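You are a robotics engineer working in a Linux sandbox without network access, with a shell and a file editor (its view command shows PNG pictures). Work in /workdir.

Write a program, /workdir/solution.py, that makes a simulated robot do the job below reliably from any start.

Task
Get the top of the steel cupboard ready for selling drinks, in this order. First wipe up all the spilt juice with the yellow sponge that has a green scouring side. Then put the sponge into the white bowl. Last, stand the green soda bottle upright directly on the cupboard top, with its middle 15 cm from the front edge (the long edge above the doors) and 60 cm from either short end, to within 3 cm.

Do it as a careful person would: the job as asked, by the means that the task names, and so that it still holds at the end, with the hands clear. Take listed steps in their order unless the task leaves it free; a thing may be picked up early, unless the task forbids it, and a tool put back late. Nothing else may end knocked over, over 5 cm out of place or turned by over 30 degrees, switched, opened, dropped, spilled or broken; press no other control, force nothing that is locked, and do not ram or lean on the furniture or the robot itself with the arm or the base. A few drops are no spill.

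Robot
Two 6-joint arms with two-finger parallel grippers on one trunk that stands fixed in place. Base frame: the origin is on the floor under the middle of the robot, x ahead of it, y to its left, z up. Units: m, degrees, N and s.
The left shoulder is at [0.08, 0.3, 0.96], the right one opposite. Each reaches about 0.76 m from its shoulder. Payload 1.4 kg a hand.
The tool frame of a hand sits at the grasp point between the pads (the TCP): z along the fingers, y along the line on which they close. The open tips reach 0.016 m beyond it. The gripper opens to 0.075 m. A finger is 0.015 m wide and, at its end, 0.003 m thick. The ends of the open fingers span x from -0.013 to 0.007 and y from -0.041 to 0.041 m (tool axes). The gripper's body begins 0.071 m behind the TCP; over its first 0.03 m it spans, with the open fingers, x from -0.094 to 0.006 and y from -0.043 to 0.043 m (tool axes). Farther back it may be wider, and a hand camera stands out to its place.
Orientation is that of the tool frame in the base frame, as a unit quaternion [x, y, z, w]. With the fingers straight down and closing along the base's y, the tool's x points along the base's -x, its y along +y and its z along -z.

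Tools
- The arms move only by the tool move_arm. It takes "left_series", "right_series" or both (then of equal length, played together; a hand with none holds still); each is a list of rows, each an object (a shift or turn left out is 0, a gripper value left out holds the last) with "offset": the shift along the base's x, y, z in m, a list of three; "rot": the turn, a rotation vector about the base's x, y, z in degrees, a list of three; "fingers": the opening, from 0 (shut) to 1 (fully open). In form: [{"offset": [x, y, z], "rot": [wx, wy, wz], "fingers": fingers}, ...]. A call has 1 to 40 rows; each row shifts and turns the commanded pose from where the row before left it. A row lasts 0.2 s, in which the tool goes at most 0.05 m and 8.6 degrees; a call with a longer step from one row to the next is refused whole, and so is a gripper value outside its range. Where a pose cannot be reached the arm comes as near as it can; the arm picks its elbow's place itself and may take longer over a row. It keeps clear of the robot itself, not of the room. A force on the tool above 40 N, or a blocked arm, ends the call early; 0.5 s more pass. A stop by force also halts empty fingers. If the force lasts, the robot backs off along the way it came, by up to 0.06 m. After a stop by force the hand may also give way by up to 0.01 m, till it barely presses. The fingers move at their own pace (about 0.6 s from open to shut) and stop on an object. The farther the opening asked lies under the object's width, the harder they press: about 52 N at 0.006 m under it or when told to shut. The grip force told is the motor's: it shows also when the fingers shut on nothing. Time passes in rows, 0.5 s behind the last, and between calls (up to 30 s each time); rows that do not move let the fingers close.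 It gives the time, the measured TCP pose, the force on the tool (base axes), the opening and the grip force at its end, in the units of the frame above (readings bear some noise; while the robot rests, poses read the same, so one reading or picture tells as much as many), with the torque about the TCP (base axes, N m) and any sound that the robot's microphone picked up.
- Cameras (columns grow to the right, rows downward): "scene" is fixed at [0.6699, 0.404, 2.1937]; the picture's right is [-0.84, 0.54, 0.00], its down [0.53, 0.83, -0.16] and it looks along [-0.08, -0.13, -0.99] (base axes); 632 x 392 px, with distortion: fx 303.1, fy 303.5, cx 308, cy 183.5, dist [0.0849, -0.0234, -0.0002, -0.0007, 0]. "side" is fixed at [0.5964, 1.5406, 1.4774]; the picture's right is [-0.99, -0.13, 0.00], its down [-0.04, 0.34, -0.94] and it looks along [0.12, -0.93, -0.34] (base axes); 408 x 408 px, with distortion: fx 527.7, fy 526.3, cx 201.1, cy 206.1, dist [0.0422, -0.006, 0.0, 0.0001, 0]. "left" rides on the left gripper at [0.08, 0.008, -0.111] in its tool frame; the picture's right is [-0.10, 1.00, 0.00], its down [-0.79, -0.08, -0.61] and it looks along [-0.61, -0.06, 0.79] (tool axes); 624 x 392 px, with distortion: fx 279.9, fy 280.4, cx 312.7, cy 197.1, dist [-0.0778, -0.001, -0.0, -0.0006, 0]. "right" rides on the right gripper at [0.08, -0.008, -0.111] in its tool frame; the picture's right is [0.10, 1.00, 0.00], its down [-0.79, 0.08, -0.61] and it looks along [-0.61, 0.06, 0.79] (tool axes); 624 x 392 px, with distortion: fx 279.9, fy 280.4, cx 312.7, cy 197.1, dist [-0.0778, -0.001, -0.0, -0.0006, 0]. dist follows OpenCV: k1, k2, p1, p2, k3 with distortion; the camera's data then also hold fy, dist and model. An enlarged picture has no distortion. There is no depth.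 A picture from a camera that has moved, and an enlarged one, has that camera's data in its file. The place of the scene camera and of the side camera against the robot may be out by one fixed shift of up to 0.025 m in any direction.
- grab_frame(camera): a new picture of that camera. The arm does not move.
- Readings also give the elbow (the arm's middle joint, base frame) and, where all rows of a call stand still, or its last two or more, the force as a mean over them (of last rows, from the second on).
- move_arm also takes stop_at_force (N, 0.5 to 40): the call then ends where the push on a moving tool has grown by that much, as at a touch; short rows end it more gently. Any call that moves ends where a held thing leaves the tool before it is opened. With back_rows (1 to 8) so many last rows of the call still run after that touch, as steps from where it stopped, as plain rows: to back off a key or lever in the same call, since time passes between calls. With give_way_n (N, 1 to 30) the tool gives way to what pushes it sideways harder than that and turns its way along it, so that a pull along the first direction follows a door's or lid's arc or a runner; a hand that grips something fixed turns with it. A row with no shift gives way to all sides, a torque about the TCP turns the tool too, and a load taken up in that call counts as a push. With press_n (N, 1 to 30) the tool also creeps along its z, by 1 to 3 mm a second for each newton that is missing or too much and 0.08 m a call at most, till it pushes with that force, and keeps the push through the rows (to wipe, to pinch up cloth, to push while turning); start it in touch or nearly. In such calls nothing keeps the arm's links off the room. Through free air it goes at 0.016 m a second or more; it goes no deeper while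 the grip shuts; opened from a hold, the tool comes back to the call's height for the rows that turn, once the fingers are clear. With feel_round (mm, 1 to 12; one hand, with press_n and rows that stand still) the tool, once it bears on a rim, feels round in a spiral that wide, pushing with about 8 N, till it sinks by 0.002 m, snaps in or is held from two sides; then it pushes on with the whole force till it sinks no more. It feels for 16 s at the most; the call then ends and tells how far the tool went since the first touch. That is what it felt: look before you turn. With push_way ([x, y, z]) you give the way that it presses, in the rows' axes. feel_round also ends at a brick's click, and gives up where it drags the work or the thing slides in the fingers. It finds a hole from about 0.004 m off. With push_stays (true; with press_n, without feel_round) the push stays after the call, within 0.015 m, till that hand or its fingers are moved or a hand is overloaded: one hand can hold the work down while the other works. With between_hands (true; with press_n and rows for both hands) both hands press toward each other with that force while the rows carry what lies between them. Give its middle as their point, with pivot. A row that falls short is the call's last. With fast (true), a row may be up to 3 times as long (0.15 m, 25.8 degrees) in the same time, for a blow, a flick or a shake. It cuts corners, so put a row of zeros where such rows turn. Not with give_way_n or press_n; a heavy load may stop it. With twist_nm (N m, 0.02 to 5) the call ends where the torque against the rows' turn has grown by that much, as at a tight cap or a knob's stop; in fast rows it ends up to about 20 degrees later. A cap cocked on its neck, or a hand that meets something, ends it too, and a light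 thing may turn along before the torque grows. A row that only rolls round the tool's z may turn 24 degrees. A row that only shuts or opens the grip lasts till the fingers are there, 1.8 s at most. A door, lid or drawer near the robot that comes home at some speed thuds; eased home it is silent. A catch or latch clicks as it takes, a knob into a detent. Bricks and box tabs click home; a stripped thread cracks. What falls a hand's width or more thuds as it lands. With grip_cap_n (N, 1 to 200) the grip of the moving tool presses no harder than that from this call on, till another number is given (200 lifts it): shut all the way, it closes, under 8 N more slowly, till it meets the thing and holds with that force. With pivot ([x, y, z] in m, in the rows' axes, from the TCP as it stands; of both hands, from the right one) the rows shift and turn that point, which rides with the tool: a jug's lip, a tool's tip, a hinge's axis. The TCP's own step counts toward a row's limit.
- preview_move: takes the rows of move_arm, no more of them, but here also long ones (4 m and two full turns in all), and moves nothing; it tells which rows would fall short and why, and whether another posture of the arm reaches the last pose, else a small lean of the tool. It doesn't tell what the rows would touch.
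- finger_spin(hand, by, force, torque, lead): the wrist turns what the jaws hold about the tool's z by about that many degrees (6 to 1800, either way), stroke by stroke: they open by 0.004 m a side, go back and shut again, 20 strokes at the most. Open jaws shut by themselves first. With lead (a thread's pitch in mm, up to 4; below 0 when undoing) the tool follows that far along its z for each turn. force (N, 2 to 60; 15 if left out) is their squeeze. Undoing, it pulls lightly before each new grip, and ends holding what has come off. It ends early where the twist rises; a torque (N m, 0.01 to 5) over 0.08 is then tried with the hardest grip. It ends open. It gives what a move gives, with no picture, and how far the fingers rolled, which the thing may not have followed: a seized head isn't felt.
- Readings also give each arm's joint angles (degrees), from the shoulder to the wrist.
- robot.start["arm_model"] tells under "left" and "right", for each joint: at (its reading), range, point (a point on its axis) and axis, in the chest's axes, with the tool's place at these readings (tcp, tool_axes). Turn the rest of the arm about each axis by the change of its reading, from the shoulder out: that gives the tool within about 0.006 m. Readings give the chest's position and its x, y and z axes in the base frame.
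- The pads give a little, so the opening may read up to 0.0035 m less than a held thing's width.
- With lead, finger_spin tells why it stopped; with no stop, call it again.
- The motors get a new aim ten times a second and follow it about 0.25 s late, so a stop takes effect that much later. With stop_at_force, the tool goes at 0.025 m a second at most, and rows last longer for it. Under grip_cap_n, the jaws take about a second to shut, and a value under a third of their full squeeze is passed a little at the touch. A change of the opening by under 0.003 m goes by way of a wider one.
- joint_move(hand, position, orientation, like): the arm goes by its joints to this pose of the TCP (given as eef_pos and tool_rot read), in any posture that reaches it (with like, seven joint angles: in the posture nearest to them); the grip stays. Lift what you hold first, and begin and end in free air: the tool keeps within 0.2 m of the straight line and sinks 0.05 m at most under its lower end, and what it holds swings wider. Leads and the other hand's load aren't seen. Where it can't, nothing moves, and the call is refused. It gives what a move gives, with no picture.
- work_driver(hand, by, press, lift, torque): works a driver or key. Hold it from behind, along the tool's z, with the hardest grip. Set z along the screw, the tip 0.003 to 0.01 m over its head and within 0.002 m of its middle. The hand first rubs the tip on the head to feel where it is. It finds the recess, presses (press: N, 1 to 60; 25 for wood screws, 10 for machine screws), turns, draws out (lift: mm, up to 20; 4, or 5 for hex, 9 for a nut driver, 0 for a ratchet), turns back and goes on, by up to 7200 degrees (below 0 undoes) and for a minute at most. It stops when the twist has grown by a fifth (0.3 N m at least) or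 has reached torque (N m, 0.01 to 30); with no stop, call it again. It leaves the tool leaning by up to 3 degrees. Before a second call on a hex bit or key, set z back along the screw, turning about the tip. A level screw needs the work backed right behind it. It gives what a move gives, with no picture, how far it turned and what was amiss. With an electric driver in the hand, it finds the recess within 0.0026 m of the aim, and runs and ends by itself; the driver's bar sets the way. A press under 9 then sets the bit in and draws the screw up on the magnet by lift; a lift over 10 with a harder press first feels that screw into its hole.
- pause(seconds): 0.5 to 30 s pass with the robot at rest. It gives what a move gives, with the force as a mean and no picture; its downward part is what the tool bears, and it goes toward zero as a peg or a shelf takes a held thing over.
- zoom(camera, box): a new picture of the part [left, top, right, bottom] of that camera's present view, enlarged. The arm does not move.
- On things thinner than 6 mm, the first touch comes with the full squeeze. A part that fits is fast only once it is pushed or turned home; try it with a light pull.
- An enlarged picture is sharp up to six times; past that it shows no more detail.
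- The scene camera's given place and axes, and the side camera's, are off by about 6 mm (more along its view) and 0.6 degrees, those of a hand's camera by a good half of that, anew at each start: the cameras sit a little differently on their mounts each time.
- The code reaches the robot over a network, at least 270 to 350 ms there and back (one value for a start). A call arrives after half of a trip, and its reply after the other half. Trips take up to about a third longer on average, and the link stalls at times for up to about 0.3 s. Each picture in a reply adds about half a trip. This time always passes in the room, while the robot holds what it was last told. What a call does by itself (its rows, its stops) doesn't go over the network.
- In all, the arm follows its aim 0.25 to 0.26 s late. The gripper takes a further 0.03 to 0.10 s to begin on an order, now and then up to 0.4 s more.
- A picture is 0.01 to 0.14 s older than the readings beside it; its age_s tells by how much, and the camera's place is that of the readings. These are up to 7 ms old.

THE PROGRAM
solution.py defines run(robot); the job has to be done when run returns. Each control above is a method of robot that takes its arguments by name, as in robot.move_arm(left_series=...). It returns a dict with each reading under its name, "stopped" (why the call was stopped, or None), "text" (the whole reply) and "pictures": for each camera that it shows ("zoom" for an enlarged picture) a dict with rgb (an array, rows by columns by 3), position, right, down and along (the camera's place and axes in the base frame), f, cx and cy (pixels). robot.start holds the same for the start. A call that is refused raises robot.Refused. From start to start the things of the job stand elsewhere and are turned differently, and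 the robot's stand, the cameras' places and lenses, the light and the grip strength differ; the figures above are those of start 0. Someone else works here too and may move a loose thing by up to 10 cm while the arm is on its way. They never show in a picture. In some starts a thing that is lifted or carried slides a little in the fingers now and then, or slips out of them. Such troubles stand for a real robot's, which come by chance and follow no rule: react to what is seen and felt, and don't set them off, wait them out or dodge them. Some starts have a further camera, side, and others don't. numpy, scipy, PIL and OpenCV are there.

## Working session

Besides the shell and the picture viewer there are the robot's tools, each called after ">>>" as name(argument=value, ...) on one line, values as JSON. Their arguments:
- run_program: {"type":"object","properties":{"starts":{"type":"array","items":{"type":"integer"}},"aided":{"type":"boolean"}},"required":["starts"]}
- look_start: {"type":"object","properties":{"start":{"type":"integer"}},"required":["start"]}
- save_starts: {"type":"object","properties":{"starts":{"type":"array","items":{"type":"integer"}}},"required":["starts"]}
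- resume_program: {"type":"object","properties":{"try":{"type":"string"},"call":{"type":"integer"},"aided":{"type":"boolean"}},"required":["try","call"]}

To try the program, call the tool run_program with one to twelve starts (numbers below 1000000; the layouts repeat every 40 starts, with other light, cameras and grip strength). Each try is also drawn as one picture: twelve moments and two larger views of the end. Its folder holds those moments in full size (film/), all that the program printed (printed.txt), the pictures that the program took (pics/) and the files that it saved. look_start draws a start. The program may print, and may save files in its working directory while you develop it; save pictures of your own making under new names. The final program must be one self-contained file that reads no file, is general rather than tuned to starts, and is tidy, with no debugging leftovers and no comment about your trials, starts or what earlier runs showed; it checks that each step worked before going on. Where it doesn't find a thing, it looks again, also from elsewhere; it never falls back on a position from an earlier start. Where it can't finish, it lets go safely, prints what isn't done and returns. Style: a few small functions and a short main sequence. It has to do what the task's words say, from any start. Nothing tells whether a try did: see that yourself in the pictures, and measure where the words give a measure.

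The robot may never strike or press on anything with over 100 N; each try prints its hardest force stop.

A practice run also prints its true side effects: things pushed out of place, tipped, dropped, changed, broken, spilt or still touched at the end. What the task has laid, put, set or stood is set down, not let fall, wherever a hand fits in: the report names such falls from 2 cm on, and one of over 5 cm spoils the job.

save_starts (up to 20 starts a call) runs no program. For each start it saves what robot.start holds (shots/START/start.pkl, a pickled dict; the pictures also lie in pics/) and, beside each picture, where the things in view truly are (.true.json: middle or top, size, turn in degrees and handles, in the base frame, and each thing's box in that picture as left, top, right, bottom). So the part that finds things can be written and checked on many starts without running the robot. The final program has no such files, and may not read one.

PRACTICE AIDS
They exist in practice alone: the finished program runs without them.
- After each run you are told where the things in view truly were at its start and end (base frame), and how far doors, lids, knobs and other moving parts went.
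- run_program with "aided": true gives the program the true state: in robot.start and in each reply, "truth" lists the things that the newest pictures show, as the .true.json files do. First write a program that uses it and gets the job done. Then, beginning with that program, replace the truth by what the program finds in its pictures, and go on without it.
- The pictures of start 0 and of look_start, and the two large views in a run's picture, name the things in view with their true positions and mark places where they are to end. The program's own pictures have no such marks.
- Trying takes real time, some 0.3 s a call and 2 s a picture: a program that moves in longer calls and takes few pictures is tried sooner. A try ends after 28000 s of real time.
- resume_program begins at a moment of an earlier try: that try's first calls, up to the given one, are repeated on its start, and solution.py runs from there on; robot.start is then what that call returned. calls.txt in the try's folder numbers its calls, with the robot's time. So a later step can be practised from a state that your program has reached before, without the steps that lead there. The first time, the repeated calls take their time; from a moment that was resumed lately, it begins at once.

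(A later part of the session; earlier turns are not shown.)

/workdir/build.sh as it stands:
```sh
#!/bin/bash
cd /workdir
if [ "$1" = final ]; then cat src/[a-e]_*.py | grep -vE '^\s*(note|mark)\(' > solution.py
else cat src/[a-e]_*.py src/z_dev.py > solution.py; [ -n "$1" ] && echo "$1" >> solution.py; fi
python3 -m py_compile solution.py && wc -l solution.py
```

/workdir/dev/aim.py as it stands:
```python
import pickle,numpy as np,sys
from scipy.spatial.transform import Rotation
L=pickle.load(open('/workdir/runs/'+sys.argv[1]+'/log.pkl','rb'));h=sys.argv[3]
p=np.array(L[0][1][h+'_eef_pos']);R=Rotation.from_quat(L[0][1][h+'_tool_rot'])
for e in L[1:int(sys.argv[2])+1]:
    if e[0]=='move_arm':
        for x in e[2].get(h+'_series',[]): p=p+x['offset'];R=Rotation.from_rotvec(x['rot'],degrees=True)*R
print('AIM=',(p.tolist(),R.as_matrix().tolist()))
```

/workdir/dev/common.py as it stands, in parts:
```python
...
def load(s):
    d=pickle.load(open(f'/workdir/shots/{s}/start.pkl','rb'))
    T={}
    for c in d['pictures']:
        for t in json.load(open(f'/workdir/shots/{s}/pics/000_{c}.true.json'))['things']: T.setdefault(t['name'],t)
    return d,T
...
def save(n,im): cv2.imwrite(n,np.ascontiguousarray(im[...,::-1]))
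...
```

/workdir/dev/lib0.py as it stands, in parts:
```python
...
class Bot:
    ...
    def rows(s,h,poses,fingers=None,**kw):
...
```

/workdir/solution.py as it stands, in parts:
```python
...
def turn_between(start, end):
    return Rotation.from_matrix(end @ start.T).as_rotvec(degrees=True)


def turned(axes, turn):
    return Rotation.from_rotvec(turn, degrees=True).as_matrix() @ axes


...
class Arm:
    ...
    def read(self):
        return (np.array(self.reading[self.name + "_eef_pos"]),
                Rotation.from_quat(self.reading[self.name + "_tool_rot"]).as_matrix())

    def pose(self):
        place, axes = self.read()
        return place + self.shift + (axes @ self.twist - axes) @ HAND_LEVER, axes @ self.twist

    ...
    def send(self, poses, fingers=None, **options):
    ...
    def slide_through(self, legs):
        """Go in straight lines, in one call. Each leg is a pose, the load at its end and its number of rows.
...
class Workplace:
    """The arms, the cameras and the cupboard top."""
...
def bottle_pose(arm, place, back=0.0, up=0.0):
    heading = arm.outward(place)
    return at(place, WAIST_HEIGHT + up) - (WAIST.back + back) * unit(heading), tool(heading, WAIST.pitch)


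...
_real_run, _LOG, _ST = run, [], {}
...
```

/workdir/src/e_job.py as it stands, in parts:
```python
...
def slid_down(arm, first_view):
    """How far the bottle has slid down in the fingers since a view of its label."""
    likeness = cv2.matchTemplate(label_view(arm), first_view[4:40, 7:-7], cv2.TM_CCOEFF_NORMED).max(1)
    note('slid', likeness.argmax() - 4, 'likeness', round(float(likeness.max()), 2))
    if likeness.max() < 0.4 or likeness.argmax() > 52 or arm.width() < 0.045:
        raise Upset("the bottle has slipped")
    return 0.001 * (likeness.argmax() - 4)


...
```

>>> run_program(starts=[5,23,1,12,13,14], aided=true)

```text
start 5: the program ran to its end; ended at 175 s after 87 calls; force stops 0; side effects: none; picture: runs/027_start5/film.png
truly, at the start (base frame, m): sponge middle [0.522, 0.316, 0.916]; cereal bowl middle [0.752, 0.089, 0.934], turned 1.0 degrees; soda bottle middle [0.57, -0.15, 1.02], turned 0.0 degrees; steel cupboard top top [0.742, 0.1, 0.9], turned -90.0 degrees; plastic plate middle [0.57, -0.15, 0.906], turned 0.0 degrees; lid middle [0.57, -0.15, 1.132], turned 0.0 degrees; urn tap lever middle [0.703, -0.28, 1.073], turned to 0.0 degrees (shut 0.0, open 60.0); dish cloth middle [0.651, 0.519, 0.901]; urn heat dial middle [0.75, -0.22, 0.951], turned to 180.0 degrees (shut 180.0, open 0.0); right steel cupboard sliding door middle [0.514, -0.166, 0.528], slid to 0.0 (shut 0.0, open 0.44)
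truly, at the end (base frame, m): sponge middle [0.744, 0.088, 0.941]; cereal bowl middle [0.748, 0.088, 0.934], turned 3.0 degrees; soda bottle middle [0.593, 0.105, 1.016], turned 21.0 degrees; steel cupboard top top [0.742, 0.1, 0.9], turned -90.0 degrees; plastic plate middle [0.57, -0.15, 0.906], turned 0.0 degrees; lid middle [0.593, 0.105, 1.128], turned 21.0 degrees; urn tap lever middle [0.703, -0.28, 1.073], turned to 0.0 degrees (shut 0.0, open 60.0); dish cloth middle [0.651, 0.519, 0.901]
truly, parts that move: urn tap lever turns from 0 (shut) to 60 (open) degrees: 0 at the start, 0 to 0 on the way, 0 at the end; urn heat dial turns from 180 (shut) to 0 (open) degrees: 180 at the start, 180 to 180 on the way, 180 at the end; right steel cupboard sliding door slides from 0 (shut) to 440 (open) mm: 0 at the start, 0 to 0 on the way, 0 at the end; lunch box clip turns from 0 (shut) to 95 (open) degrees: 0 at the start, 0 to 0 on the way, 0 at the end; left steel cupboard sliding door slides from 0 (shut) to 440 (open) mm: 0 at the start, 0 to 0 on the way, 0 at the end; lunch box lid turns from 0 (shut) to 105 (open) degrees: -0 at the start, -0 to -0 on the way, -0 at the end
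The job is done.

start 23: the program ran to its end; ended at 179 s after 91 calls; force stops 0; side effects: none; picture: runs/027_start23/film.png
truly, at the start (base frame, m): sponge middle [0.551, 0.113, 0.916]; cereal bowl middle [0.758, -0.045, 0.934], turned 79.0 degrees; soda bottle middle [0.57, -0.25, 1.02], turned 0.0 degrees; steel cupboard top top [0.742, 0.0, 0.9], turned -90.0 degrees; plastic plate middle [0.57, -0.25, 0.906], turned 0.0 degrees; dish cloth middle [0.651, 0.419, 0.901]; lid middle [0.57, -0.25, 1.132], turned 0.0 degrees; urn heat dial middle [0.75, -0.32, 0.951], turned to 180.0 degrees (shut 180.0, open 0.0); urn tap lever middle [0.703, -0.38, 1.073], turned to 0.0 degrees (shut 0.0, open 60.0); left steel cupboard sliding door middle [0.492, 0.266, 0.528], slid to 0.0 (shut 0.0, open 0.44); right steel cupboard sliding door middle [0.514, -0.266, 0.528], slid to 0.0 (shut 0.0, open 0.44)
truly, at the end (base frame, m): sponge middle [0.722, -0.031, 0.954]; cereal bowl middle [0.754, -0.044, 0.934], turned 82.0 degrees; soda bottle middle [0.606, 0.0, 1.016], turned 16.0 degrees; steel cupboard top top [0.742, 0.0, 0.9], turned -90.0 degrees; plastic plate middle [0.57, -0.25, 0.906], turned 0.0 degrees; dish cloth middle [0.651, 0.419, 0.901]; urn tap lever middle [0.703, -0.38, 1.073], turned to 0.0 degrees (shut 0.0, open 60.0); urn heat dial middle [0.75, -0.32, 0.951], turned to 180.0 degrees (shut 180.0, open 0.0)
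truly, parts that move: urn heat dial turns from 180 (shut) to 0 (open) degrees: 180 at the start, 180 to 180 on the way, 180 at the end; urn tap lever turns from 0 (shut) to 60 (open) degrees: 0 at the start, 0 to 0 on the way, 0 at the end; left steel cupboard sliding door slides from 0 (shut) to 440 (open) mm: 0 at the start, 0 to 0 on the way, 0 at the end; right steel cupboard sliding door slides from 0 (shut) to 440 (open) mm: 0 at the start, 0 to 0 on the way, 0 at the end; lunch box clip turns from 0 (shut) to 95 (open) degrees: 0 at the start, 0 to 0 on the way, 0 at the end; lunch box lid turns from 0 (shut) to 105 (open) degrees: -0 at the start, -0 to -0 on the way, -0 at the end
The job is done.

start 1: the program ran to its end; ended at 353 s after 168 calls; force stops 0; side effects: plastic plate was pushed out of place; picture: runs/027_start1/film.png
truly, at the start (base frame, m): sponge middle [0.55, 0.343, 0.916]; cereal bowl middle [0.828, 0.263, 0.934], turned 2.0 degrees; soda bottle middle [0.62, -0.1, 1.02], turned 0.0 degrees; steel cupboard top top [0.792, 0.15, 0.9], turned -90.0 degrees; plastic plate middle [0.62, -0.1, 0.906], turned 0.0 degrees; lid middle [0.62, -0.1, 1.132], turned 0.0 degrees; urn tap lever middle [0.753, -0.23, 1.073], turned to 0.0 degrees (shut 0.0, open 60.0); dish cloth middle [0.701, 0.569, 0.901]; urn heat dial middle [0.8, -0.17, 0.951], turned to 180.0 degrees (shut 180.0, open 0.0); right steel cupboard sliding door middle [0.564, -0.116, 0.528], slid to 0.0 (shut 0.0, open 0.44)
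truly, at the end (base frame, m): sponge middle [0.811, 0.264, 0.941]; cereal bowl middle [0.818, 0.263, 0.934], turned -2.0 degrees; soda bottle middle [0.587, -0.029, 1.019], turned 16.0 degrees; steel cupboard top top [0.792, 0.15, 0.9], turned -90.0 degrees; plastic plate middle [0.63, -0.108, 0.924], turned 7.0 degrees; lid middle [0.575, -0.016, 1.129], turned 16.0 degrees; urn tap lever middle [0.753, -0.23, 1.073], turned to 0.0 degrees (shut 0.0, open 60.0)
truly, parts that move: urn tap lever turns from 0 (shut) to 60 (open) degrees: 0 at the start, 0 to 0 on the way, 0 at the end; urn heat dial turns from 180 (shut) to 0 (open) degrees: 180 at the start, 180 to 180 on the way, 180 at the end; right steel cupboard sliding door slides from 0 (shut) to 440 (open) mm: 0 at the start, 0 to 0 on the way, 0 at the end; lunch box clip turns from 0 (shut) to 95 (open) degrees: 0 at the start, 0 to 0 on the way, 0 at the end; left steel cupboard sliding door slides from 0 (shut) to 440 (open) mm: 0 at the start, 0 to 0 on the way, 0 at the end; lunch box lid turns from 0 (shut) to 105 (open) degrees: -0 at the start, -0 to -0 on the way, -0 at the end
Trying again: the left arm stopped: stopped in row 8 (left hand): the arm was blocked; the commanded pose is now the measured one
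Trying again: the left arm stopped: stopped in row 8 (left hand): the arm was blocked; the commanded pose is now the measured one
Trying again: the left arm stopped: stopped in row 8 (left hand): the arm was blocked; the commanded pose is now the measured one
Trying again: the left arm stopped: stopped in row 10 (left hand): the arm was blocked (hand on something outside); the commanded pose is now the meas
Trying again: the left arm stopped: stopped in row 10 (left hand): the arm was blocked (hand on something outside); the commanded pose is now the meas
Trying again: the left arm stopped: stopped in row 10 (left hand): the arm was blocked (hand on something outside); the commanded pose is now the meas
Not done: standing the bottle at its place (it did not work in several attempts).

start 12: the program ran to its end; ended at 177 s after 93 calls; force stops 0; side effects: none; picture: runs/027_start12/film.png
truly, at the start (base frame, m): sponge middle [0.611, 0.243, 0.916]; cereal bowl middle [0.785, 0.241, 0.934], turned -5.0 degrees; soda bottle middle [0.57, -0.1, 1.02], turned 0.0 degrees; steel cupboard top top [0.742, 0.15, 0.9], turned -90.0 degrees; plastic plate middle [0.57, -0.1, 0.906], turned 0.0 degrees; lid middle [0.57, -0.1, 1.132], turned 0.0 degrees; urn tap lever middle [0.703, -0.23, 1.073], turned to 0.0 degrees (shut 0.0, open 60.0); dish cloth middle [0.651, 0.569, 0.901]; urn heat dial middle [0.75, -0.17, 0.951], turned to 180.0 degrees (shut 180.0, open 0.0); left steel cupboard sliding door middle [0.492, 0.416, 0.528], slid to 0.0 (shut 0.0, open 0.44); right steel cupboard sliding door middle [0.514, -0.116, 0.528], slid to 0.0 (shut 0.0, open 0.44)
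truly, at the end (base frame, m): sponge middle [0.785, 0.241, 0.941]; cereal bowl middle [0.785, 0.241, 0.934], turned -5.0 degrees; soda bottle middle [0.594, 0.146, 1.016], turned 19.0 degrees; steel cupboard top top [0.742, 0.15, 0.9], turned -90.0 degrees; lid middle [0.594, 0.146, 1.128], turned 19.0 degrees; plastic plate middle [0.57, -0.1, 0.906], turned 0.0 degrees; urn tap lever middle [0.703, -0.23, 1.073], turned to 0.0 degrees (shut 0.0, open 60.0); dish cloth middle [0.651, 0.569, 0.901]
truly, parts that move: urn tap lever turns from 0 (shut) to 60 (open) degrees: 0 at the start, 0 to 0 on the way, 0 at the end; urn heat dial turns from 180 (shut) to 0 (open) degrees: 180 at the start, 180 to 180 on the way, 180 at the end; left steel cupboard sliding door slides from 0 (shut) to 440 (open) mm: 0 at the start, 0 to 0 on the way, 0 at the end; right steel cupboard sliding door slides from 0 (shut) to 440 (open) mm: 0 at the start, 0 to 0 on the way, 0 at the end; lunch box clip turns from 0 (shut) to 95 (open) degrees: 0 at the start, 0 to 0 on the way, 0 at the end; lunch box lid turns from 0 (shut) to 105 (open) degrees: -0 at the start, -0 to -0 on the way, -0 at the end
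The job is done.

start 13: the program ran to its end; ended at 177 s after 89 calls; force stops 0; side effects: none; picture: runs/027_start13/film.png
truly, at the start (base frame, m): sponge middle [0.641, 0.286, 0.916]; cereal bowl middle [0.768, 0.098, 0.934], turned -9.0 degrees; soda bottle middle [0.57, -0.15, 1.02], turned 0.0 degrees; steel cupboard top top [0.742, 0.1, 0.9], turned -90.0 degrees; plastic plate middle [0.57, -0.15, 0.906], turned 0.0 degrees; dish cloth middle [0.651, 0.519, 0.901]; lid middle [0.57, -0.15, 1.132], turned 0.0 degrees; urn tap lever middle [0.703, -0.28, 1.073], turned to 0.0 degrees (shut 0.0, open 60.0); urn heat dial middle [0.75, -0.22, 0.951], turned to 180.0 degrees (shut 180.0, open 0.0); left steel cupboard sliding door middle [0.492, 0.366, 0.528], slid to 0.0 (shut 0.0, open 0.44); right steel cupboard sliding door middle [0.514, -0.166, 0.528], slid to 0.0 (shut 0.0, open 0.44)
truly, at the end (base frame, m): sponge middle [0.77, 0.1, 0.941]; cereal bowl middle [0.768, 0.098, 0.934], turned -9.0 degrees; soda bottle middle [0.596, 0.104, 1.016], turned 21.0 degrees; steel cupboard top top [0.742, 0.1, 0.9], turned -90.0 degrees; plastic plate middle [0.57, -0.15, 0.906], turned 0.0 degrees; lid middle [0.596, 0.104, 1.128], turned 21.0 degrees; urn tap lever middle [0.703, -0.28, 1.073], turned to 0.0 degrees (shut 0.0, open 60.0); dish cloth middle [0.651, 0.519, 0.901]
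truly, parts that move: urn tap lever turns from 0 (shut) to 60 (open) degrees: 0 at the start, 0 to 0 on the way, 0 at the end; urn heat dial turns from 180 (shut) to 0 (open) degrees: 180 at the start, 180 to 180 on the way, 180 at the end; left steel cupboard sliding door slides from 0 (shut) to 440 (open) mm: 0 at the start, 0 to 0 on the way, 0 at the end; right steel cupboard sliding door slides from 0 (shut) to 440 (open) mm: 0 at the start, 0 to 0 on the way, 0 at the end; lunch box clip turns from 0 (shut) to 95 (open) degrees: 0 at the start, 0 to 0 on the way, 0 at the end; lunch box lid turns from 0 (shut) to 105 (open) degrees: -0 at the start, -0 to -0 on the way, -0 at the end
The job is done.

start 14: the program ran to its end; ended at 178 s after 89 calls; force stops 0; side effects: none; picture: runs/027_start14/film.png
truly, at the start (base frame, m): sponge middle [0.501, 0.226, 0.916]; cereal bowl middle [0.754, 0.114, 0.934], turned -13.0 degrees; soda bottle middle [0.57, -0.15, 1.02], turned 0.0 degrees; steel cupboard top top [0.742, 0.1, 0.9], turned -90.0 degrees; plastic plate middle [0.57, -0.15, 0.906], turned 0.0 degrees; lid middle [0.57, -0.15, 1.132], turned 0.0 degrees; dish cloth middle [0.651, 0.519, 0.901]; urn tap lever middle [0.703, -0.28, 1.073], turned to 0.0 degrees (shut 0.0, open 60.0); urn heat dial middle [0.75, -0.22, 0.951], turned to 180.0 degrees (shut 180.0, open 0.0); left steel cupboard sliding door middle [0.492, 0.366, 0.528], slid to 0.0 (shut 0.0, open 0.44); right steel cupboard sliding door middle [0.514, -0.166, 0.528], slid to 0.0 (shut 0.0, open 0.44)
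truly, at the end (base frame, m): sponge middle [0.751, 0.117, 0.941]; cereal bowl middle [0.754, 0.114, 0.934], turned -13.0 degrees; soda bottle middle [0.602, 0.105, 1.016], turned 22.0 degrees; steel cupboard top top [0.742, 0.1, 0.9], turned -90.0 degrees; plastic plate middle [0.57, -0.15, 0.906], turned 0.0 degrees; urn tap lever middle [0.703, -0.28, 1.073], turned to 0.0 degrees (shut 0.0, open 60.0); lid middle [0.602, 0.105, 1.128], turned 22.0 degrees; dish cloth middle [0.651, 0.519, 0.901]; urn heat dial middle [0.75, -0.22, 0.951], turned to 180.0 degrees (shut 180.0, open 0.0)
truly, parts that move: urn tap lever turns from 0 (shut) to 60 (open) degrees: 0 at the start, 0 to 0 on the way, 0 at the end; urn heat dial turns from 180 (shut) to 0 (open) degrees: 180 at the start, 180 to 180 on the way, 180 at the end; left steel cupboard sliding door slides from 0 (shut) to 440 (open) mm: 0 at the start, 0 to 0 on the way, 0 at the end; right steel cupboard sliding door slides from 0 (shut) to 440 (open) mm: 0 at the start, 0 to 0 on the way, 0 at the end; lunch box clip turns from 0 (shut) to 95 (open) degrees: 0 at the start, 0 to 0 on the way, 0 at the end; lunch box lid turns from 0 (shut) to 105 (open) degrees: -0 at the start, -0 to -0 on the way, -0 at the end
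The job is done.
```

```bash
cd /workdir; cat > dev/bot.sh <<'EOF'
#!/bin/bash
sed -n '/found bottle/,$p' /workdir/runs/$1/out.txt | grep -v '^bowl score' | sed 's/sponge \[[^|]*| //; s/ | cereal.*//; s/soda b//; s/  move //; s/rows //' | cut -c1-170 | head -${2:-40}
EOF
chmod +x dev/bot.sh; dev/bot.sh 027_start1 62; grep -h '^slid' runs/027_start{5,23,12,13,14}/out.txt | tr '\n' ';' | sed 's/slid //g; s/likeness //g'
```

```text
found bottle [ 0.6209 -0.109 ]
bottle off [ -28. -248.]
left 20 load 0.0 at [ 0.5248 -0.0378  1.0254] err [ 2.5 -0.7  0.4] dq [ 0.   0.5 -0.9  0.5 -0.2 -0. ] w 0.075
fit [  6.8  -0.5 -18.3   1.8   5.9   0.1] n 28 med 0.25
  aligned [18.1 -4.3  3.7] [ 0.4  5.8 -1.9]
left 4 load 0.0 at [ 0.5554 -0.0624  1.0213] err [ 0.7 -1.5  1.3] dq [-0.2  0.2 -0.3 -0.3 -0.3 -0.2] w 0.075
fit [-1.8  0.4 -1.6  0.   0.1 -0.3] n 26 med 0.28
  aligned [17.2 -3.1  2.6] [ 0.7  5.9 -2. ]
left 9 load 0.0 at [ 0.5891 -0.0834  0.9875] err [2.  1.  2.5] dq [ 0.2  0.  -0.3 -0.1  0.2 -0.1] w 0.075
left 2 load 0.0 at [ 0.5863 -0.0849  0.9834] err [-0.7 -0.7 -1.6] dq [-0.2  0.1  0.2 -0.2 -0.3  0.1] w 0.075
left 9 load 0.0 at [ 0.629  -0.1131  0.9859] err [1.5 0.7 0.9] dq [ 0.1  0.1 -0.3 -0.1 -0.2  0.1] w 0.075
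MARK before grip t 153.9 call 76  [0.62, -0.1, 1.02] foot 0.904
MARK gripped t 155.8 call 77  [0.62, -0.1, 1.02] foot 0.904
left 10 load 5.1 at [ 0.6292 -0.1171  0.9912] err [ 1.1 -3.   6.5] dq [-0.2  0.1 -0.  -2.  -0.   0.2] w 0.0556
MARK borne t 159.2 call 79  [0.619, -0.102, 1.021] tilt 1 foot 0.903
left 8 load 5.1 at [ 0.631  -0.115   1.0116] err [ 3.2 -0.9  4.8] dq [ 0.1  0.4 -0.7 -1.   0.  -0. ] w 0.0556
MARK borne t 161.6 call 80  [0.62, -0.103, 1.041] tilt 1 foot 0.924
slid 1 likeness 0.98
!! {'stopped': 'stopped in row 8 (left hand): the arm was blocked; the commanded pose is now the measured one', 't': 165.1, "left joints allow a turn about the tool's z o
Trying again: the left arm stopped: stopped in row 8 (left hand): the arm was blocked; the commanded pose is now the measured one
left 6 load 0.0 at [ 0.6314 -0.085   0.9866] err [ 2.9 -2.1 24.4] dq [ 0.  -1.1  0.3 -3.5  0.2  0. ] w 0.0553
left 11 load 0.0 at [ 0.5645 -0.0409  1.0409] err [ 2.7 -3.1 13.4] dq [-0.2  0.  -0.4 -2.4 -0.2  0.2] w 0.0752
left 22 load 0.0 at [0.3327 0.3466 1.0503] err [ 2.7 -3.4 20.3] dq [-0.5 -2.1 -1.9  0.2  0.4 -0.5] w 0.0752
found bottle [ 0.6149 -0.085 ]
bottle off [ -34. -224.]
left 20 load 0.0 at [ 0.5168 -0.0155  1.0272] err [ 2.1 -0.   2.2] dq [-0.   0.2 -0.6  0.1 -0.4  0.2] w 0.0752
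fit [  7.3  -4.6 -21.6  -0.3   5.2  -0.2] n 28 med 0.27
  aligned [17.5 -3.4 -6.1] [ 0.9  4.1 -3.1]
left 4 load 0.0 at [ 0.5486 -0.0389  1.0213] err [ 1.  -0.5  1.3] dq [ 0.1  0.1 -0.2 -0.3  0.2 -0.3] w 0.0752
fit [-1.5  0.5 -0.8 -0.1  0.2 -0.2] n 26 med 0.34
  aligned [16.9 -2.  -6.4] [ 1.2  4.2 -3.2]
left 10 load 0.0 at [ 0.5799 -0.0616  0.9855] err [-0.5 -0.5  0.5] dq [ 0.  -0.1  0.2 -0.4  0.3 -0.2] w 0.0752
left 9 load 0.0 at [ 0.6216 -0.0887  0.9858] err [-0.   0.9  0.9] dq [ 0.  -0.2  0.3 -0.4 -0.1  0.1] w 0.0752
MARK before grip t 191.7 call 94  [0.614, -0.073, 1.021] tilt 2 foot 0.903
MARK gripped t 193.7 call 95  [0.614, -0.074, 1.021] tilt 3 foot 0.903
left 10 load 5.1 at [ 0.6232 -0.091   0.9922] err [ 1.4 -1.2  7.4] dq [ 0.  -0.2 -0.1 -1.3  0.2  0.1] w 0.0556
MARK borne t 197.1 call 97  [0.614, -0.075, 1.024] tilt 2 foot 0.906
left 8 load 5.1 at [ 0.6256 -0.0921  1.0181] err [ 3.5 -2.  11.4] dq [-0.   0.1 -0.3 -2.3 -0.3 -0.1] w 0.0568
MARK borne t 200.1 call 98  [0.615, -0.075, 1.021] tilt 2 foot 0.903
slid 28 likeness 0.68
!! {'stopped': 'stopped in row 8 (left hand): the arm was blocked; the commanded pose is now the measured one', 't': 203.5, "left joints allow a turn about the tool's z o
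Trying again: the left arm stopped: stopped in row 8 (left hand): the arm was blocked; the commanded pose is now the measured one
left 6 load 0.0 at [ 0.6243 -0.0907  1.0137] err [ 4.1 -2.5 23.7] dq [ 0.1 -0.8 -0.2 -3.4  0.2  0.1] w 0.057
left 11 load 0.0 at [ 0.5573 -0.0466  1.0702] err [ 3.1 -4.2 15. ] dq [-0.2  0.1 -0.7 -2.6 -0.1  0.3] w 0.0748
left 21 load 0.0 at [0.332 0.346 1.051] err [ 2. -4. 21.] dq [-0.6 -2.1 -2.1  0.5  0.4 -0.6] w 0.0748
found bottle [ 0.6109 -0.093 ]
bottle off [ -38. -232.]
left 20 load 0.0 at [ 0.5129 -0.0227  1.0265] err [ 1.3 -0.5  1.5] dq [ 0.   0.2 -0.5  0.2  0.  -0. ] w 0.0748
fit [ 10.6  -9.5 -24.7  -2.    4.4  -0. ] n 28 med 0.29
  aligned [ 18.7  -5.8 -15.7] [ 1.   2.4 -4. ]
left 4 load 0.0 at [ 0.5449 -0.0459  1.0189] err [ 0.7 -0.5 -1.1] dq [ 0.   0.3 -0.2  0.1  0.1 -0.1] w 0.0748
fit [-0.4  0.4 -0.  -0.1 -0.5 -0.1] n 26 med 0.26
  aligned [ 17.6  -5.1 -17.4] [ 1.   2.  -3.8]
left 9 load 0.0 at [ 0.5762 -0.0684  0.9855] err [-0.6  0.3  0.5] dq [-0.1 -0.2  0.5 -0.7 -0.3 -0.1] w 0.0748
left 9 load 0.0 at [ 0.6182 -0.0959  0.9853] err [0.8 1.7 0.3] dq [ 0.2 -0.2  0.5 -0.6  0.2  0.1] w 0.0748
MARK before grip t 229.4 call 112  [0.607, -0.076, 1.022] tilt 5 foot 0.902
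MARK gripped t 231.3 call 113  [0.606, -0.077, 1.022] tilt 5 foot 0.903
left 10 load 5.1 at [ 0.6183 -0.1005  0.9924] err [ 0.7 -2.7  7.5] dq [-0.2 -0.2  0.1 -1.6 -0.2 -0.1] w 0.0544
MARK borne t 234.8 call 115  [0.606, -0.079, 1.024] tilt 4 foot 0.905
left 8 load 5.1 at [ 0.6205 -0.0979  1.0101] err [ 3.  -0.2  3.2] dq [ 0.1  0.2 -0.1 -1.3 -0.  -0. ] w 0.0544
MARK borne t 237.2 call 116  [0.606, -0.08, 1.042] tilt 4 foot 0.923
slid 0 likeness 0.99
0 0.99;2 0.93;2 0.92;2 0.92;2 0.9;1 0.88;1 0.87;2 0.86;2 0.88;2 0.9;2 0.92;1 0.93;0 0.81;-1 0.79;-1 0.82;0 0.8;-1 0.81;-1 0.8;0 0.93;1 0.97;0 0.95;0 0.94;0 0.94;0 0.91;1 0.96;0 0.95;0 0.91;0 0.97;0 0.96;0 0.98;0 0.98;0 0.98;0 0.96;0 0.95;0 0.95;-1 0.91;0 0.99;0 0.97;0 0.97;2 0.92;2 0.92;1 0.86;0 0.87;1 0.85;0 0.87;
```

```bash
cd /workdir/dev; cat > trail2.py <<'EOF'
import pickle,numpy as np,sys,glob
from scipy.spatial.transform import Rotation as Ro
np.set_printoptions(precision=1, suppress=True, linewidth=220)
for d in sorted(sum([glob.glob('/workdir/runs/'+a) for a in sys.argv[1:]],[])):
    L=pickle.load(open(d+'/log.pkl','rb')); A={h:[np.array(L[0][1][h+'_eef_pos']),Ro.from_quat(L[0][1][h+'_tool_rot'])] for h in('left','right')};o=[]
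    for k,e in enumerate(L):
        if e[0]=='joint_move': A[e[2]['hand']]=[np.array(e[2]['position']),Ro.from_quat(e[2]['orientation'])]
        if e[0]!='move_arm': continue
        h='left' if 'left_series' in e[2] else 'right'; r=e[1]; rows=e[2][h+'_series']
        n=int(r['stopped'].split('row ')[1].split()[0]) if r['stopped'] and 'row ' in r['stopped'] else len(rows)
        for x in rows[:n]: A[h][0]=A[h][0]+x['offset'];A[h][1]=Ro.from_rotvec(x['rot'],degrees=True)*A[h][1]
        p,R=np.array(r[h+'_eef_pos']),Ro.from_quat(r[h+'_tool_rot'])
        dp=1000*np.linalg.norm(A[h][0]-p); da=np.degrees((A[h][1]*R.inv()).magnitude())
        if dp>55 or r['stopped']: o.append(f"{k}{h[0]}:{dp:.0f}/{da:.1f}"+('*STOP%d/%d'%(n,len(rows)) if r['stopped'] else ''))
        if r['stopped']: A[h]=[p,R]
    print(d[-12:],' '.join(o))
EOF
python3 trail2.py '027*' '024*' '017*' '014*' '015*'; python3 - <<'EOF'
import pickle
L=pickle.load(open('/workdir/runs/027_start1/log.pkl','rb'))
for k in (80,82):
    print(L[k][1]['text'][:1200]); print([ (round(1000*r['offset'][0],1),round(1000*r['offset'][1],1),round(1000*r['offset'][2],1)) for r in L[k][2]['left_series']])
EOF
```

```text
s/014_start0 
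s/014_start2 
s/014_start4 
s/014_start8 
s/015_start1 55l:12/2.8*STOP11/11 63l:55/6.4 65l:57/9.5*STOP2/2
/015_start10 
/015_start11 
s/015_start3 
s/015_start5 
s/015_start6 
s/015_start7 
s/015_start9 
s/017_start1 67l:30/2.9*STOP7/11
s/017_start3 68r:54/4.7*STOP21/39
s/017_start5 69r:108/15.9*STOP39/39
s/017_start8 
s/024_start1 73l:61/9.4
/024_start23 
s/024_start3 
s/024_start5 
s/027_start1 79l:55/8.4 80l:62/9.4 82l:84/13.5*STOP8/8 100l:92/14.3*STOP8/8 116l:63/9.5 118l:83/13.9*STOP8/8 133l:63/12.1*STOP10/10 148l:64/12.1*STOP10/10 163l:62/11.9*STOP10/10
/027_start12 69l:60/9.3
/027_start13 
/027_start14 
/027_start23 
s/027_start5 
t: 161.6
left_eef_pos: [0.6232, -0.1138, 1.0329]
left_tool_rot: [0.24, 0.708, -0.191, 0.636]
left_wrist_force: [8.4, -8.3, -3.3]
left_torque: [0.02, -0.09, -0.02]
left_width: 0.0556
left_grip_force: 58.7
left_joint angles: [36.7, 47.8, 0.0, 63.4, -14.4, 91.3, -1.8]
left_elbow: [0.2316, 0.1726, 1.1372]
right_eef_pos: [0.3292, -0.3502, 1.0297]
right_tool_rot: [-0.001, 0.965, 0.0, 0.263]
right_wrist_force: [0.4, 1.0, 0.7]
right_torque: [0.0, 0.03, 0.03]
right_width: 0.0751
right_grip_force: 0.1
right_joint angles: [-12.7, -16.9, 0.0, 109.9, 57.0, 83.6, -11.1]
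right_elbow: [0.0066, -0.2865, 1.2148]
left joints allow a turn about the tool's z of: [110.0, -110.0]
chest position: [0.0002, 0.0001, 0.9601]
chest axes: [[1.0, 0.0, -0.0001], [0.0, 1.0, 0.0], [0.0001, 0.0, 1.0]]
[(0.4, 0.5, 16.2), (-0.5, 2.5, 14.7), (0.7, 2.5, 5.9), (-0.4, 0.9, 5.9), (-0.3, 0.6, 4.4), (-0.1, 0.2, 1.9), (0.9, -0.6, -13.5), (1.0, -0.8, -8.1)]
t: 165.1
left_eef_pos: [0.6209, -0.0813, 1.0084]
left_tool_rot: [0.233, 0.737, -0.173, 0.611]
left_wrist_force: [-1.0, 0.8, -1.5]
left_torque: [0.01, 0.12, 0.06]
left_width: 0.0556
left_grip_force: 60.0
left_joint angles: [34.6, 44.2, 0.0, 71.3, -14.2, 91.1, -1.5]
left_elbow: [0.2273, 0.1836, 1.1506]
right_eef_pos: [0.3292, -0.3502, 1.0297]
right_tool_rot: [-0.001, 0.965, 0.0, 0.263]
right_wrist_force: [0.8, -0.2, 0.1]
right_torque: [0.0, 0.02, 0.0]
right_width: 0.0751
right_grip_force: 0.0
right_joint angles: [-12.7, -16.9, 0.0, 109.9, 57.0, 83.6, -11.1]
right_elbow: [0.0036, -0.2895, 1.2126]
left joints allow a turn about the tool's z of: [110.0, -120.0]
chest position: [0.0001, 0.0001, 0.9601]
chest axes: [[1.0, 0.0, 0.0], [0.0, 1.0, 0.0], [0.0, 0.0, 1.0]]
stops so far: 1
stopped in row 8 (left hand): the arm was blocked; the commanded pose is now the measured one
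[(0.2, 3.6, 6.3), (0.5, 5.3, 3.3), (0.5, 7.7, 1.7), (0.4, 8.1, 1.1), (0.3, 6.1, 1.1), (0.2, 2.3, 1.0), (1.3, -0.9, -8.4), (1.3, -0.9, -9.2)]
```

```bash
cd /workdir/dev; cat > trail3.py <<'EOF'
import pickle,numpy as np,sys,glob
from scipy.spatial.transform import Rotation as Ro
def walk(L,A,show):
    o=[]
    for k,e in enumerate(L):
        if e[0]=='joint_move': A[e[2]['hand']]=[np.array(e[2]['position']),Ro.from_quat(e[2]['orientation'])]
        if e[0]!='move_arm': continue
        h='left' if 'left_series' in e[2] else 'right'; r=e[1]; rows=e[2][h+'_series']
        n=int(r['stopped'].split('row ')[1].split()[0]) if r['stopped'] and 'row ' in r['stopped'] else len(rows)
        for x in rows[:n]: A[h][0]=A[h][0]+x['offset'];A[h][1]=Ro.from_rotvec(x['rot'],degrees=True)*A[h][1]
        p,R=np.array(r[h+'_eef_pos']),Ro.from_quat(r[h+'_tool_rot'])
        dp=1000*np.linalg.norm(A[h][0]-p); da=np.degrees((A[h][1]*R.inv()).magnitude())
        if dp>show or r['stopped']: o.append(f"{k}{h[0]}:{dp:.0f}/{da:.1f}"+('*STOP%d/%d'%(n,len(rows)) if r['stopped'] else ''))
        if r['stopped']: A[h]=[p,R]
    return o
ld=lambda d:pickle.load(open('/workdir/runs/'+d+'/log.pkl','rb'))
for spec in sys.argv[1:]:
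    d,*src=spec.split(':'); L0=ld(src[0] if src else d)
    A={h:[np.array(L0[0][1][h+'_eef_pos']),Ro.from_quat(L0[0][1][h+'_tool_rot'])] for h in('left','right')}
    if src: walk(L0[:int(src[1])+1],A,1e9)
    print(d,' '.join(walk(ld(d),A,35)))
EOF
python3 trail3.py 021_start5:017_start5:67 025_start5:024_start5:60 027_start12 027_start13 027_start5 027_start23 024_start1 023_start23 015_start1; grep -h -A3 -B3 'blocked' ../runs/015_start1/out.txt | cut -c1-220 | head -20
```

```text
021_start5 13r:56/9.8 14r:67/10.2 15r:66/10.0 16r:65/9.9 17r:66/10.2
025_start5 3r:43/8.0 4r:43/8.2 5r:43/8.1 6r:42/8.1 7r:43/8.1 8r:47/8.5 9r:44/8.2 10r:44/8.0 11r:45/8.2 12r:46/8.3 13r:47/8.5 14r:48/8.6 15r:45/8.1 16r:51/9.0 17r:57/9.3 18r:55/9.2 19r:53/9.0 20r:53/9.2 21r:47/8.3 22r:48/8.4 23r:49/8.5 24r:48/8.4
027_start12 68l:52/8.9 69l:60/9.3 71l:54/9.3 73l:53/9.3 75l:53/9.2 77l:51/9.1 79l:48/8.8 81l:47/8.5 83l:46/8.3 85l:47/8.8
027_start13 64r:40/8.2 65r:40/7.8 67r:45/8.1 69r:46/8.5 71r:45/8.3 73r:45/8.4 75r:45/8.4 77r:48/8.4 79r:47/8.4 81r:49/8.4
027_start5 62r:42/7.9 63r:44/7.9 65r:45/8.4 67r:45/8.1 69r:45/8.3 71r:45/8.2 73r:45/8.4 75r:47/8.3 77r:47/8.3 79r:49/8.7
027_start23 66r:42/8.2 67r:40/7.6 69r:43/8.3 71r:44/8.3 73r:43/8.3 75r:43/8.2 77r:43/8.0 79r:45/8.2 81r:44/8.4 83r:47/8.4
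024_start1 73l:61/9.4 77l:54/8.4
023_start23 83r:42/8.4 85r:48/9.0
015_start1 55l:12/2.8*STOP11/11 63l:55/6.4 65l:57/9.5*STOP2/2
```

```bash
cd /workdir; cat > src/x1.py <<'EOF'
def _real_run(robot):
    work = Workplace(robot); arm = work.left; _ST['hand'] = 'left'
    arm.aim = np.array(AIM[0]), np.array(AIM[1])
    arm.shift = np.array([17.2, -3.1, 2.6]) / 1000; arm.twist = turned(np.eye(3), [0.7, 5.9, -2.0])
    place = np.array([0.6209, -0.109]); arm.load = 5.1
    def go(tag, f):
        sent = []
        try:
            f(); p, R = arm.read()
            print('RES', tag, 'ok', round(1000 * np.linalg.norm(arm.aim[0] - p)), np.linalg.norm(turn_between(R, arm.aim[1])).round(1), 'z', arm.pose()[0][2].round(4), 't', _ST['r']['t'])
        except Upset as u:
            print('RES', tag, 'STOP', str(u)[22:70], 't', _ST['r']['t'])
            try: arm.slide_through([(bottle_pose(arm, place, up=0.0), 5.1, 8), (bottle_pose(arm, place, up=0.03), 5.1, 5), (bottle_pose(arm, place, up=0.02), 5.1, 3)])
            except Upset: print('RES  recover STOP')
    P = lambda up, dy=0: bottle_pose(arm, place + [0, dy], up=up)
    for _ in range(2):
        go('up', lambda: arm.slide_through([(P(0.035), 5.1, 4)]))
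        go('down', lambda: arm.slide_through([(P(0.022), 5.1, 4)]))
        go('still', lambda: arm.send([arm.aim] * 2))
        go('side', lambda: arm.slide_through([(P(0.022, 0.015), 5.1, 5)]))
        go('side back', lambda: arm.slide_through([(P(0.022, 0.0), 5.1, 5)]))
        go('up', lambda: arm.slide_through([(P(0.035), 5.1, 4)]))
        go('still after up', lambda: arm.send([arm.aim] * 2))
        go('down15', lambda: arm.slide_through([(P(0.035), 5.1, 3), (P(0.02), 5.1, 3)]))
        go('down6', lambda: arm.slide_through([(P(0.028), 5.1, 4), (P(0.022), 5.1, 2)]))
EOF
./build.sh "$(python3 dev/aim.py 027_start1 80 left)"; cat src/x1.py >> solution.py; python3 -m py_compile solution.py
```

```text
1051 solution.py
```

>>> resume_program(try="027_start1", call=80, aided=true)

```text
start 1: the program ran to its end; ended at 216 s after 23 calls; force stops 0; side effects: soda is still touched; picture: runs/028_start1/film.png
truly, at the start (base frame, m): sponge middle [0.55, 0.343, 0.916]; cereal bowl middle [0.828, 0.263, 0.934], turned 2.0 degrees; soda bottle middle [0.62, -0.1, 1.02], turned 0.0 degrees; steel cupboard top top [0.792, 0.15, 0.9], turned -90.0 degrees; plastic plate middle [0.62, -0.1, 0.906], turned 0.0 degrees; lid middle [0.62, -0.1, 1.132], turned 0.0 degrees; urn tap lever middle [0.753, -0.23, 1.073], turned to 0.0 degrees (shut 0.0, open 60.0); dish cloth middle [0.701, 0.569, 0.901]; urn heat dial middle [0.8, -0.17, 0.951], turned to 180.0 degrees (shut 180.0, open 0.0); right steel cupboard sliding door middle [0.564, -0.116, 0.528], slid to 0.0 (shut 0.0, open 0.44)
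truly, at the end (base frame, m): sponge middle [0.798, 0.266, 0.945]; cereal bowl middle [0.813, 0.264, 0.934], turned -5.0 degrees; soda bottle middle [0.615, -0.099, 1.022], turned 7.0 degrees; steel cupboard top top [0.792, 0.15, 0.9], turned -90.0 degrees; plastic plate middle [0.622, -0.098, 0.906], turned 0.0 degrees; lid middle [0.622, -0.107, 1.134], turned 7.0 degrees; urn tap lever middle [0.753, -0.23, 1.073], turned to 0.0 degrees (shut 0.0, open 60.0); urn heat dial middle [0.8, -0.17, 0.951], turned to 180.0 degrees (shut 180.0, open 0.0); urn middle [0.883, -0.23, 1.095], turned -90.0 degrees; urn lid middle [0.909, -0.23, 1.307], turned -90.0 degrees; urn cord middle [1.035, 0.003, 0.948]
truly, parts that move: urn tap lever turns from 0 (shut) to 60 (open) degrees: 0 at the start, 0 to 0 on the way, 0 at the end; urn heat dial turns from 180 (shut) to 0 (open) degrees: 180 at the start, 180 to 180 on the way, 180 at the end; right steel cupboard sliding door slides from 0 (shut) to 440 (open) mm: 0 at the start, 0 to 0 on the way, 0 at the end; lunch box clip turns from 0 (shut) to 95 (open) degrees: 0 at the start, 0 to 0 on the way, 0 at the end; left steel cupboard sliding door slides from 0 (shut) to 440 (open) mm: 0 at the start, 0 to 0 on the way, 0 at the end; lunch box lid turns from 0 (shut) to 105 (open) degrees: -0 at the start, -0 to -0 on the way, -0 at the end
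```

```bash
cd /workdir; grep -E 'RES' runs/028_start1/out.txt | cut -c1-150; python3 dev/trail3.py 028_start1:027_start1:80
```

```text
RES up ok 115 16.4 z 0.9903 t 162.0
RES down ok 97 14.6 z 0.9892 t 163.6
RES still ok 97 14.6 z 0.9893 t 164.9
RES side ok 95 13.9 z 0.9896 t 166.8
RES side back ok 87 13.8 z 0.9884 t 168.6
RES up STOP stopped in row 4 (left hand): the arm was blocke t 170.7
RES  recover STOP
RES still after up ok 0 0.0 z 1.017 t 176.6
RES down15 ok 45 6.8 z 1.0195 t 178.7
RES down6 ok 55 8.1 z 1.0197 t 180.8
RES up STOP stopped in row 4 (left hand): the arm was blocke t 182.9
RES  recover STOP
RES down ok 57 7.4 z 1.0202 t 189.1
RES still STOP stopped in row 2 (left hand): the arm was blocke t 190.8
RES side ok 59 8.0 z 1.0203 t 196.9
RES side back ok 54 8.3 z 1.0197 t 198.7
RES up ok 56 8.4 z 1.0307 t 200.3
RES still after up ok 55 8.4 z 1.0309 t 201.5
RES down15 STOP stopped in row 6 (left hand): the arm was blocke t 204.1
RES  recover STOP
RES down6 STOP stopped in row 6 (left hand): the arm was blocke t 211.3
RES  recover STOP
028_start1 1l:115/16.4 2l:97/14.6 3l:97/14.6 4l:95/13.9 5l:87/13.8 6l:122/17.1*STOP4/4 7l:49/8.1*STOP16/16 9l:45/6.8 10l:55/8.1 11l:88/11.8*STOP4/4 12l:50/7.8*STOP16/16 13l:57/7.4 14l:61/7.8*STOP2/2 15l:47/7.1 16l:59/8.0 17l:54/8.3 18l:56/8.4 19l:55/8.4 20l:49/8.9*STOP6/6 21l:49/8.3*STOP16/16 22l:50/8.2*STOP6/6 23l:49/8.0*STOP16/16
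```

```bash
cd /workdir/dev; python3 - <<'EOF'
import pickle,numpy as np
np.set_printoptions(precision=4, suppress=True, linewidth=220)
L=pickle.load(open('/workdir/runs/028_start1/log.pkl','rb'))
for k,e in enumerate(L):
    r=e[1]; b=next((t for t in r['truth'] if t['name']=='soda bottle'),{})
    rows=e[2]['left_series'] if e[2] else []
    print(k,r['t'],np.array(r['left_eef_pos']),'w',r['left_width'],'F',r['left_wrist_force'],'foot',b.get('foot_top_z'),b.get('tilt'),len(rows),[round(1000*x['offset'][2]) for x in rows][-5:],(r.get('stopped') or '')[28:75])
EOF
sed -n 76,84p ../runs/028_start1/calls.txt
```

```text
0 160.3 [ 0.6169 -0.1097  1.0087] w 0.0555 F [-3.0, 1.3, -2.2] foot [0.904, 1.138] 1 0 [] 
1 162.0 [ 0.6144 -0.1101  1.0104] w 0.0555 F [-5.6, 4.1, -7.3] foot [0.903, 1.14] 2 4 [13, 6, 8, 3] 
2 163.6 [ 0.6175 -0.109   1.0096] w 0.0555 F [7.1, -6.3, -2.3] foot [0.904, 1.138] 1 4 [-5, -10, -3, -1] 
3 164.9 [ 0.6175 -0.1089  1.0097] w 0.0555 F [5.8, -4.6, -2.3] foot [0.904, 1.138] 1 2 [0, 0] 
4 166.8 [ 0.6162 -0.0978  1.0101] w 0.0555 F [10.2, -8.3, -2.4] foot [0.904, 1.137] 0 5 [-8, 2, 2, 2, 1] 
5 168.6 [ 0.6178 -0.1076  1.0087] w 0.0553 F [-5.0, 4.4, -2.0] foot [0.903, 1.139] 2 5 [-9, -9, 4, 3, 1] 
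6 170.7 [ 0.6166 -0.1073  1.0074] w 0.0553 F [-2.1, 2.0, -0.9] foot [0.903, 1.139] 2 4 [11, 15, 7, 2] : the arm was blocked; the commanded pose is no
7 175.4 [ 0.6208 -0.1182  1.0382] w 0.0567 F [-1.6, 0.8, -0.1] foot [0.903, 1.139] 2 16 [7, 3, -12, -13, -7] ): the arm was blocked; the commanded pose is n
8 176.6 [ 0.6208 -0.1181  1.0382] w 0.0567 F [-0.2, 0.7, 0.1] foot [0.903, 1.139] 2 2 [0, 0] 
9 178.7 [ 0.6236 -0.1157  1.0409] w 0.0567 F [5.4, -3.2, -1.7] foot [0.903, 1.139] 2 6 [38, 19, -15, -19, -5] 
10 180.8 [ 0.6231 -0.1153  1.041 ] w 0.0567 F [4.3, -3.5, -1.6] foot [0.904, 1.138] 2 6 [14, 6, 3, -12, -7] 
11 182.9 [ 0.6205 -0.1143  1.0376] w 0.0567 F [-1.0, 1.5, -0.2] foot [0.904, 1.138] 2 4 [13, 11, 3, 1] : the arm was blocked; the commanded pose is no
12 187.5 [ 0.6233 -0.1143  1.0379] w 0.0567 F [-0.6, 0.5, -0.6] foot [0.904, 1.138] 2 16 [7, 3, -12, -13, -7] ): the arm was blocked; the commanded pose is n
13 189.1 [ 0.6226 -0.1152  1.0415] w 0.0567 F [5.1, -4.0, -4.8] foot [0.904, 1.139] 2 4 [6, 21, 23, 10] 
14 190.8 [ 0.6226 -0.1153  1.0379] w 0.0567 F [-1.9, 1.7, -1.0] foot [0.904, 1.139] 2 2 [0, 0] : the arm was blocked; the commanded pose is no
15 195.0 [ 0.6241 -0.1144  1.0404] w 0.0567 F [-3.9, 2.4, -4.2] foot [0.903, 1.14] 3 16 [7, 3, -12, -13, -7] 
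16 196.9 [ 0.6221 -0.101   1.0416] w 0.0567 F [8.3, -6.6, -4.0] foot [0.903, 1.14] 3 5 [11, 4, -1, -1, 0] 
17 198.7 [ 0.6204 -0.1147  1.0409] w 0.0567 F [-6.8, 6.2, -5.9] foot [0.903, 1.141] 4 5 [0, -6, 0, 0, 0] 
18 200.3 [ 0.6227 -0.113   1.0519] w 0.0567 F [-8.5, 5.7, -6.9] foot [0.914, 1.152] 4 4 [4, 4, 4, 2] 
19 201.5 [ 0.6227 -0.113   1.0521] w 0.0567 F [-5.9, 4.9, -6.7] foot [0.914, 1.152] 4 2 [0, 0] 
20 204.1 [ 0.62   -0.1146  1.0379] w 0.0567 F [-0.8, 1.6, -0.6] foot [0.902, 1.141] 4 6 [-6, -1, 3, -6, -3] : the arm was blocked; the commanded pose is no
21 208.7 [ 0.6216 -0.1134  1.0382] w 0.0567 F [-0.3, 1.0, -0.5] foot [0.902, 1.141] 5 16 [7, 3, -12, -13, -7] ): the arm was blocked; the commanded pose is n
22 211.3 [ 0.6219 -0.1141  1.0382] w 0.0567 F [0.1, -0.4, 0.1] foot [0.902, 1.141] 4 6 [23, 22, 9, -13, -3] : the arm was blocked; the commanded pose is no
23 215.9 [ 0.6217 -0.1146  1.0382] w 0.0567 F [-1.1, 0.7, 0.1] foot [0.902, 1.142] 6 16 [7, 3, -12, -13, -7] ): the arm was blocked; the commanded pose is n
76 152.2 s move_arm
77 154.2 s move_arm
78 154.3 s grab_frame
79 157.8 s move_arm
80 160.3 s move_arm
81 162.0 s move_arm
82 163.6 s move_arm
83 164.9 s move_arm
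84 166.8 s move_arm
```

```bash
cd /workdir; dev/bot.sh 027_start1 200 | sed -n '63,86p' | cut -c1-150; python3 - <<'EOF'
import pickle,numpy as np
L=pickle.load(open('/workdir/runs/027_start1/log.pkl','rb'))
for k in (82,100,118,133): print(k, [ (t['name'],t['centre'],t.get('tilt'),t['foot_top_z']) for t in L[k][1]['truth'] if t['name'] in('soda bottle','plastic plate')])
EOF
```

```text
!! {'stopped': 'stopped in row 8 (left hand): the arm was blocked; the commanded pose is now the measured one', 't': 240.6, "left joints allow a turn 
Trying again: the left arm stopped: stopped in row 8 (left hand): the arm was blocked; the commanded pose is now the measured one
left 6 load 0.0 at [ 0.6234 -0.0685  0.9858] err [ 4.1 -2.4 23.8] dq [ 0.  -1.  -0.1 -3.  -0.1 -0. ] w 0.0544
left 10 load 0.0 at [ 0.5568 -0.0252  1.0433] err [ 4.5 -2.9 16.2] dq [-0.1 -0.  -1.  -1.9 -0.4  0.1] w 0.0749
left 20 load 0.0 at [0.3337 0.3465 1.0534] err [ 3.7 -3.5 23.4] dq [-0.7 -2.2 -2.3  0.2  0.1 -0.8] w 0.0749
found bottle [ 0.5789 -0.021 ]
bottle off [ -70. -160.]
left 20 load 0.0 at [0.4754 0.0443 1.0197] err [ 0.2  1.1 -5.3] dq [ 0.1  0.4  0.2  0.1 -0.   0.1] w 0.0749
fit [-1.6 12.2 -3.7  6.6  9.2  0.4] n 28 med 0.42
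  aligned [17.5 -3.3 37.4] [-0.6 11.2  0.7]
left 8 load 0.0 at [0.51   0.0212 1.0193] err [ 0.9 -1.  -0.7] dq [-0.   0.3 -0.3  0.   0.   0. ] w 0.0749
fit [-4.5  2.4 -1.7  0.8  0.9 -0. ] n 26 med 0.47
  aligned [14.7 -2.3 40.3] [-0.6 12.4  0.9]
left 10 load 0.0 at [0.5442 0.002  0.9854] err [1.2 0.8 0.3] dq [ 0.1 -0.1 -0.3  0.7  0.   0. ] w 0.0749
left 9 load 0.0 at [ 0.5799 -0.024   0.9792] err [-4.5  0.5 -6.3] dq [-0.1 -0.6  0.7  1.6  0.3 -0.2] w 0.0749
MARK before grip t 267.9 call 130  [0.588, -0.026, 1.019] tilt 9 foot 0.897
MARK gripped t 269.8 call 131  [0.588, -0.027, 1.019] tilt 9 foot 0.897
!! {'stopped': 'stopped in row 10 (left hand): the arm was blocked (hand on something outside); the commanded pose is now the measured one', 't': 273.
Trying again: the left arm stopped: stopped in row 10 (left hand): the arm was blocked (hand on something outside); the commanded pose is now the meas
left 6 load 0.0 at [ 0.5801 -0.0239  0.9761] err [-1.9  1.4 22.7] dq [-0.1 -2.7  0.3  0.7 -0.3 -0.3] w 0.0582
left 10 load 0.0 at [0.5126 0.0169 1.0188] err [-0.6 -1.  -0. ] dq [-0.1  0.1  0.2 -0.5 -0.  -0. ] w 0.0749
left 23 load 0.0 at [0.332  0.3513 1.0356] err [2.  1.3 5.6] dq [ 0.1 -0.4 -0.7 -0.1 -0.1  0.5] w 0.0749
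found bottle [ 0.5769 -0.023 ]
bottle off [ -72. -162.]
82 [('soda bottle', [0.618, -0.071, 1.022], 3, [0.903, 1.141]), ('plastic plate', [0.62, -0.1, 0.906], 0, [0.9, 0.913])]
100 [('soda bottle', [0.608, -0.072, 1.022], 4, [0.903, 1.141]), ('plastic plate', [0.62, -0.1, 0.907], 1, [0.899, 0.916])]
118 [('soda bottle', [0.606, -0.048, 1.023], 8, [0.901, 1.144]), ('plastic plate', [0.621, -0.099, 0.918], 14, [0.89, 0.946])]
133 [('soda bottle', [0.588, -0.027, 1.019], 9, [0.897, 1.141]), ('plastic plate', [0.63, -0.105, 0.924], 21, [0.881, 0.966])]
```

```bash
cd /workdir; ls runs/027_start1/film | head -20; python3 - <<'EOF'
import sys; sys.path.insert(0,'/workdir/dev')
from common import *
L=pickle.load(open('/workdir/runs/027_start1/log.pkl','rb'));ims=[]
for k,e in enumerate(L):
    if e[0]=='pic' and e[4]=='left' and 122<k<135: ims.append(e[1]['pictures']['left']['rgb'][::-1,::-1])
save('/workdir/dev/v.png',cv2.resize(np.hstack(ims[-3:]),None,fx=0.75,fy=0.75))
EOF
```

```text
00_0s.png
01_14s.png
02_39s.png
03_62s.png
04_88s.png
05_111s.png
06_139s.png
07_165s.png
08_216s.png
09_287s.png
10_320s.png
11_353s.png
```

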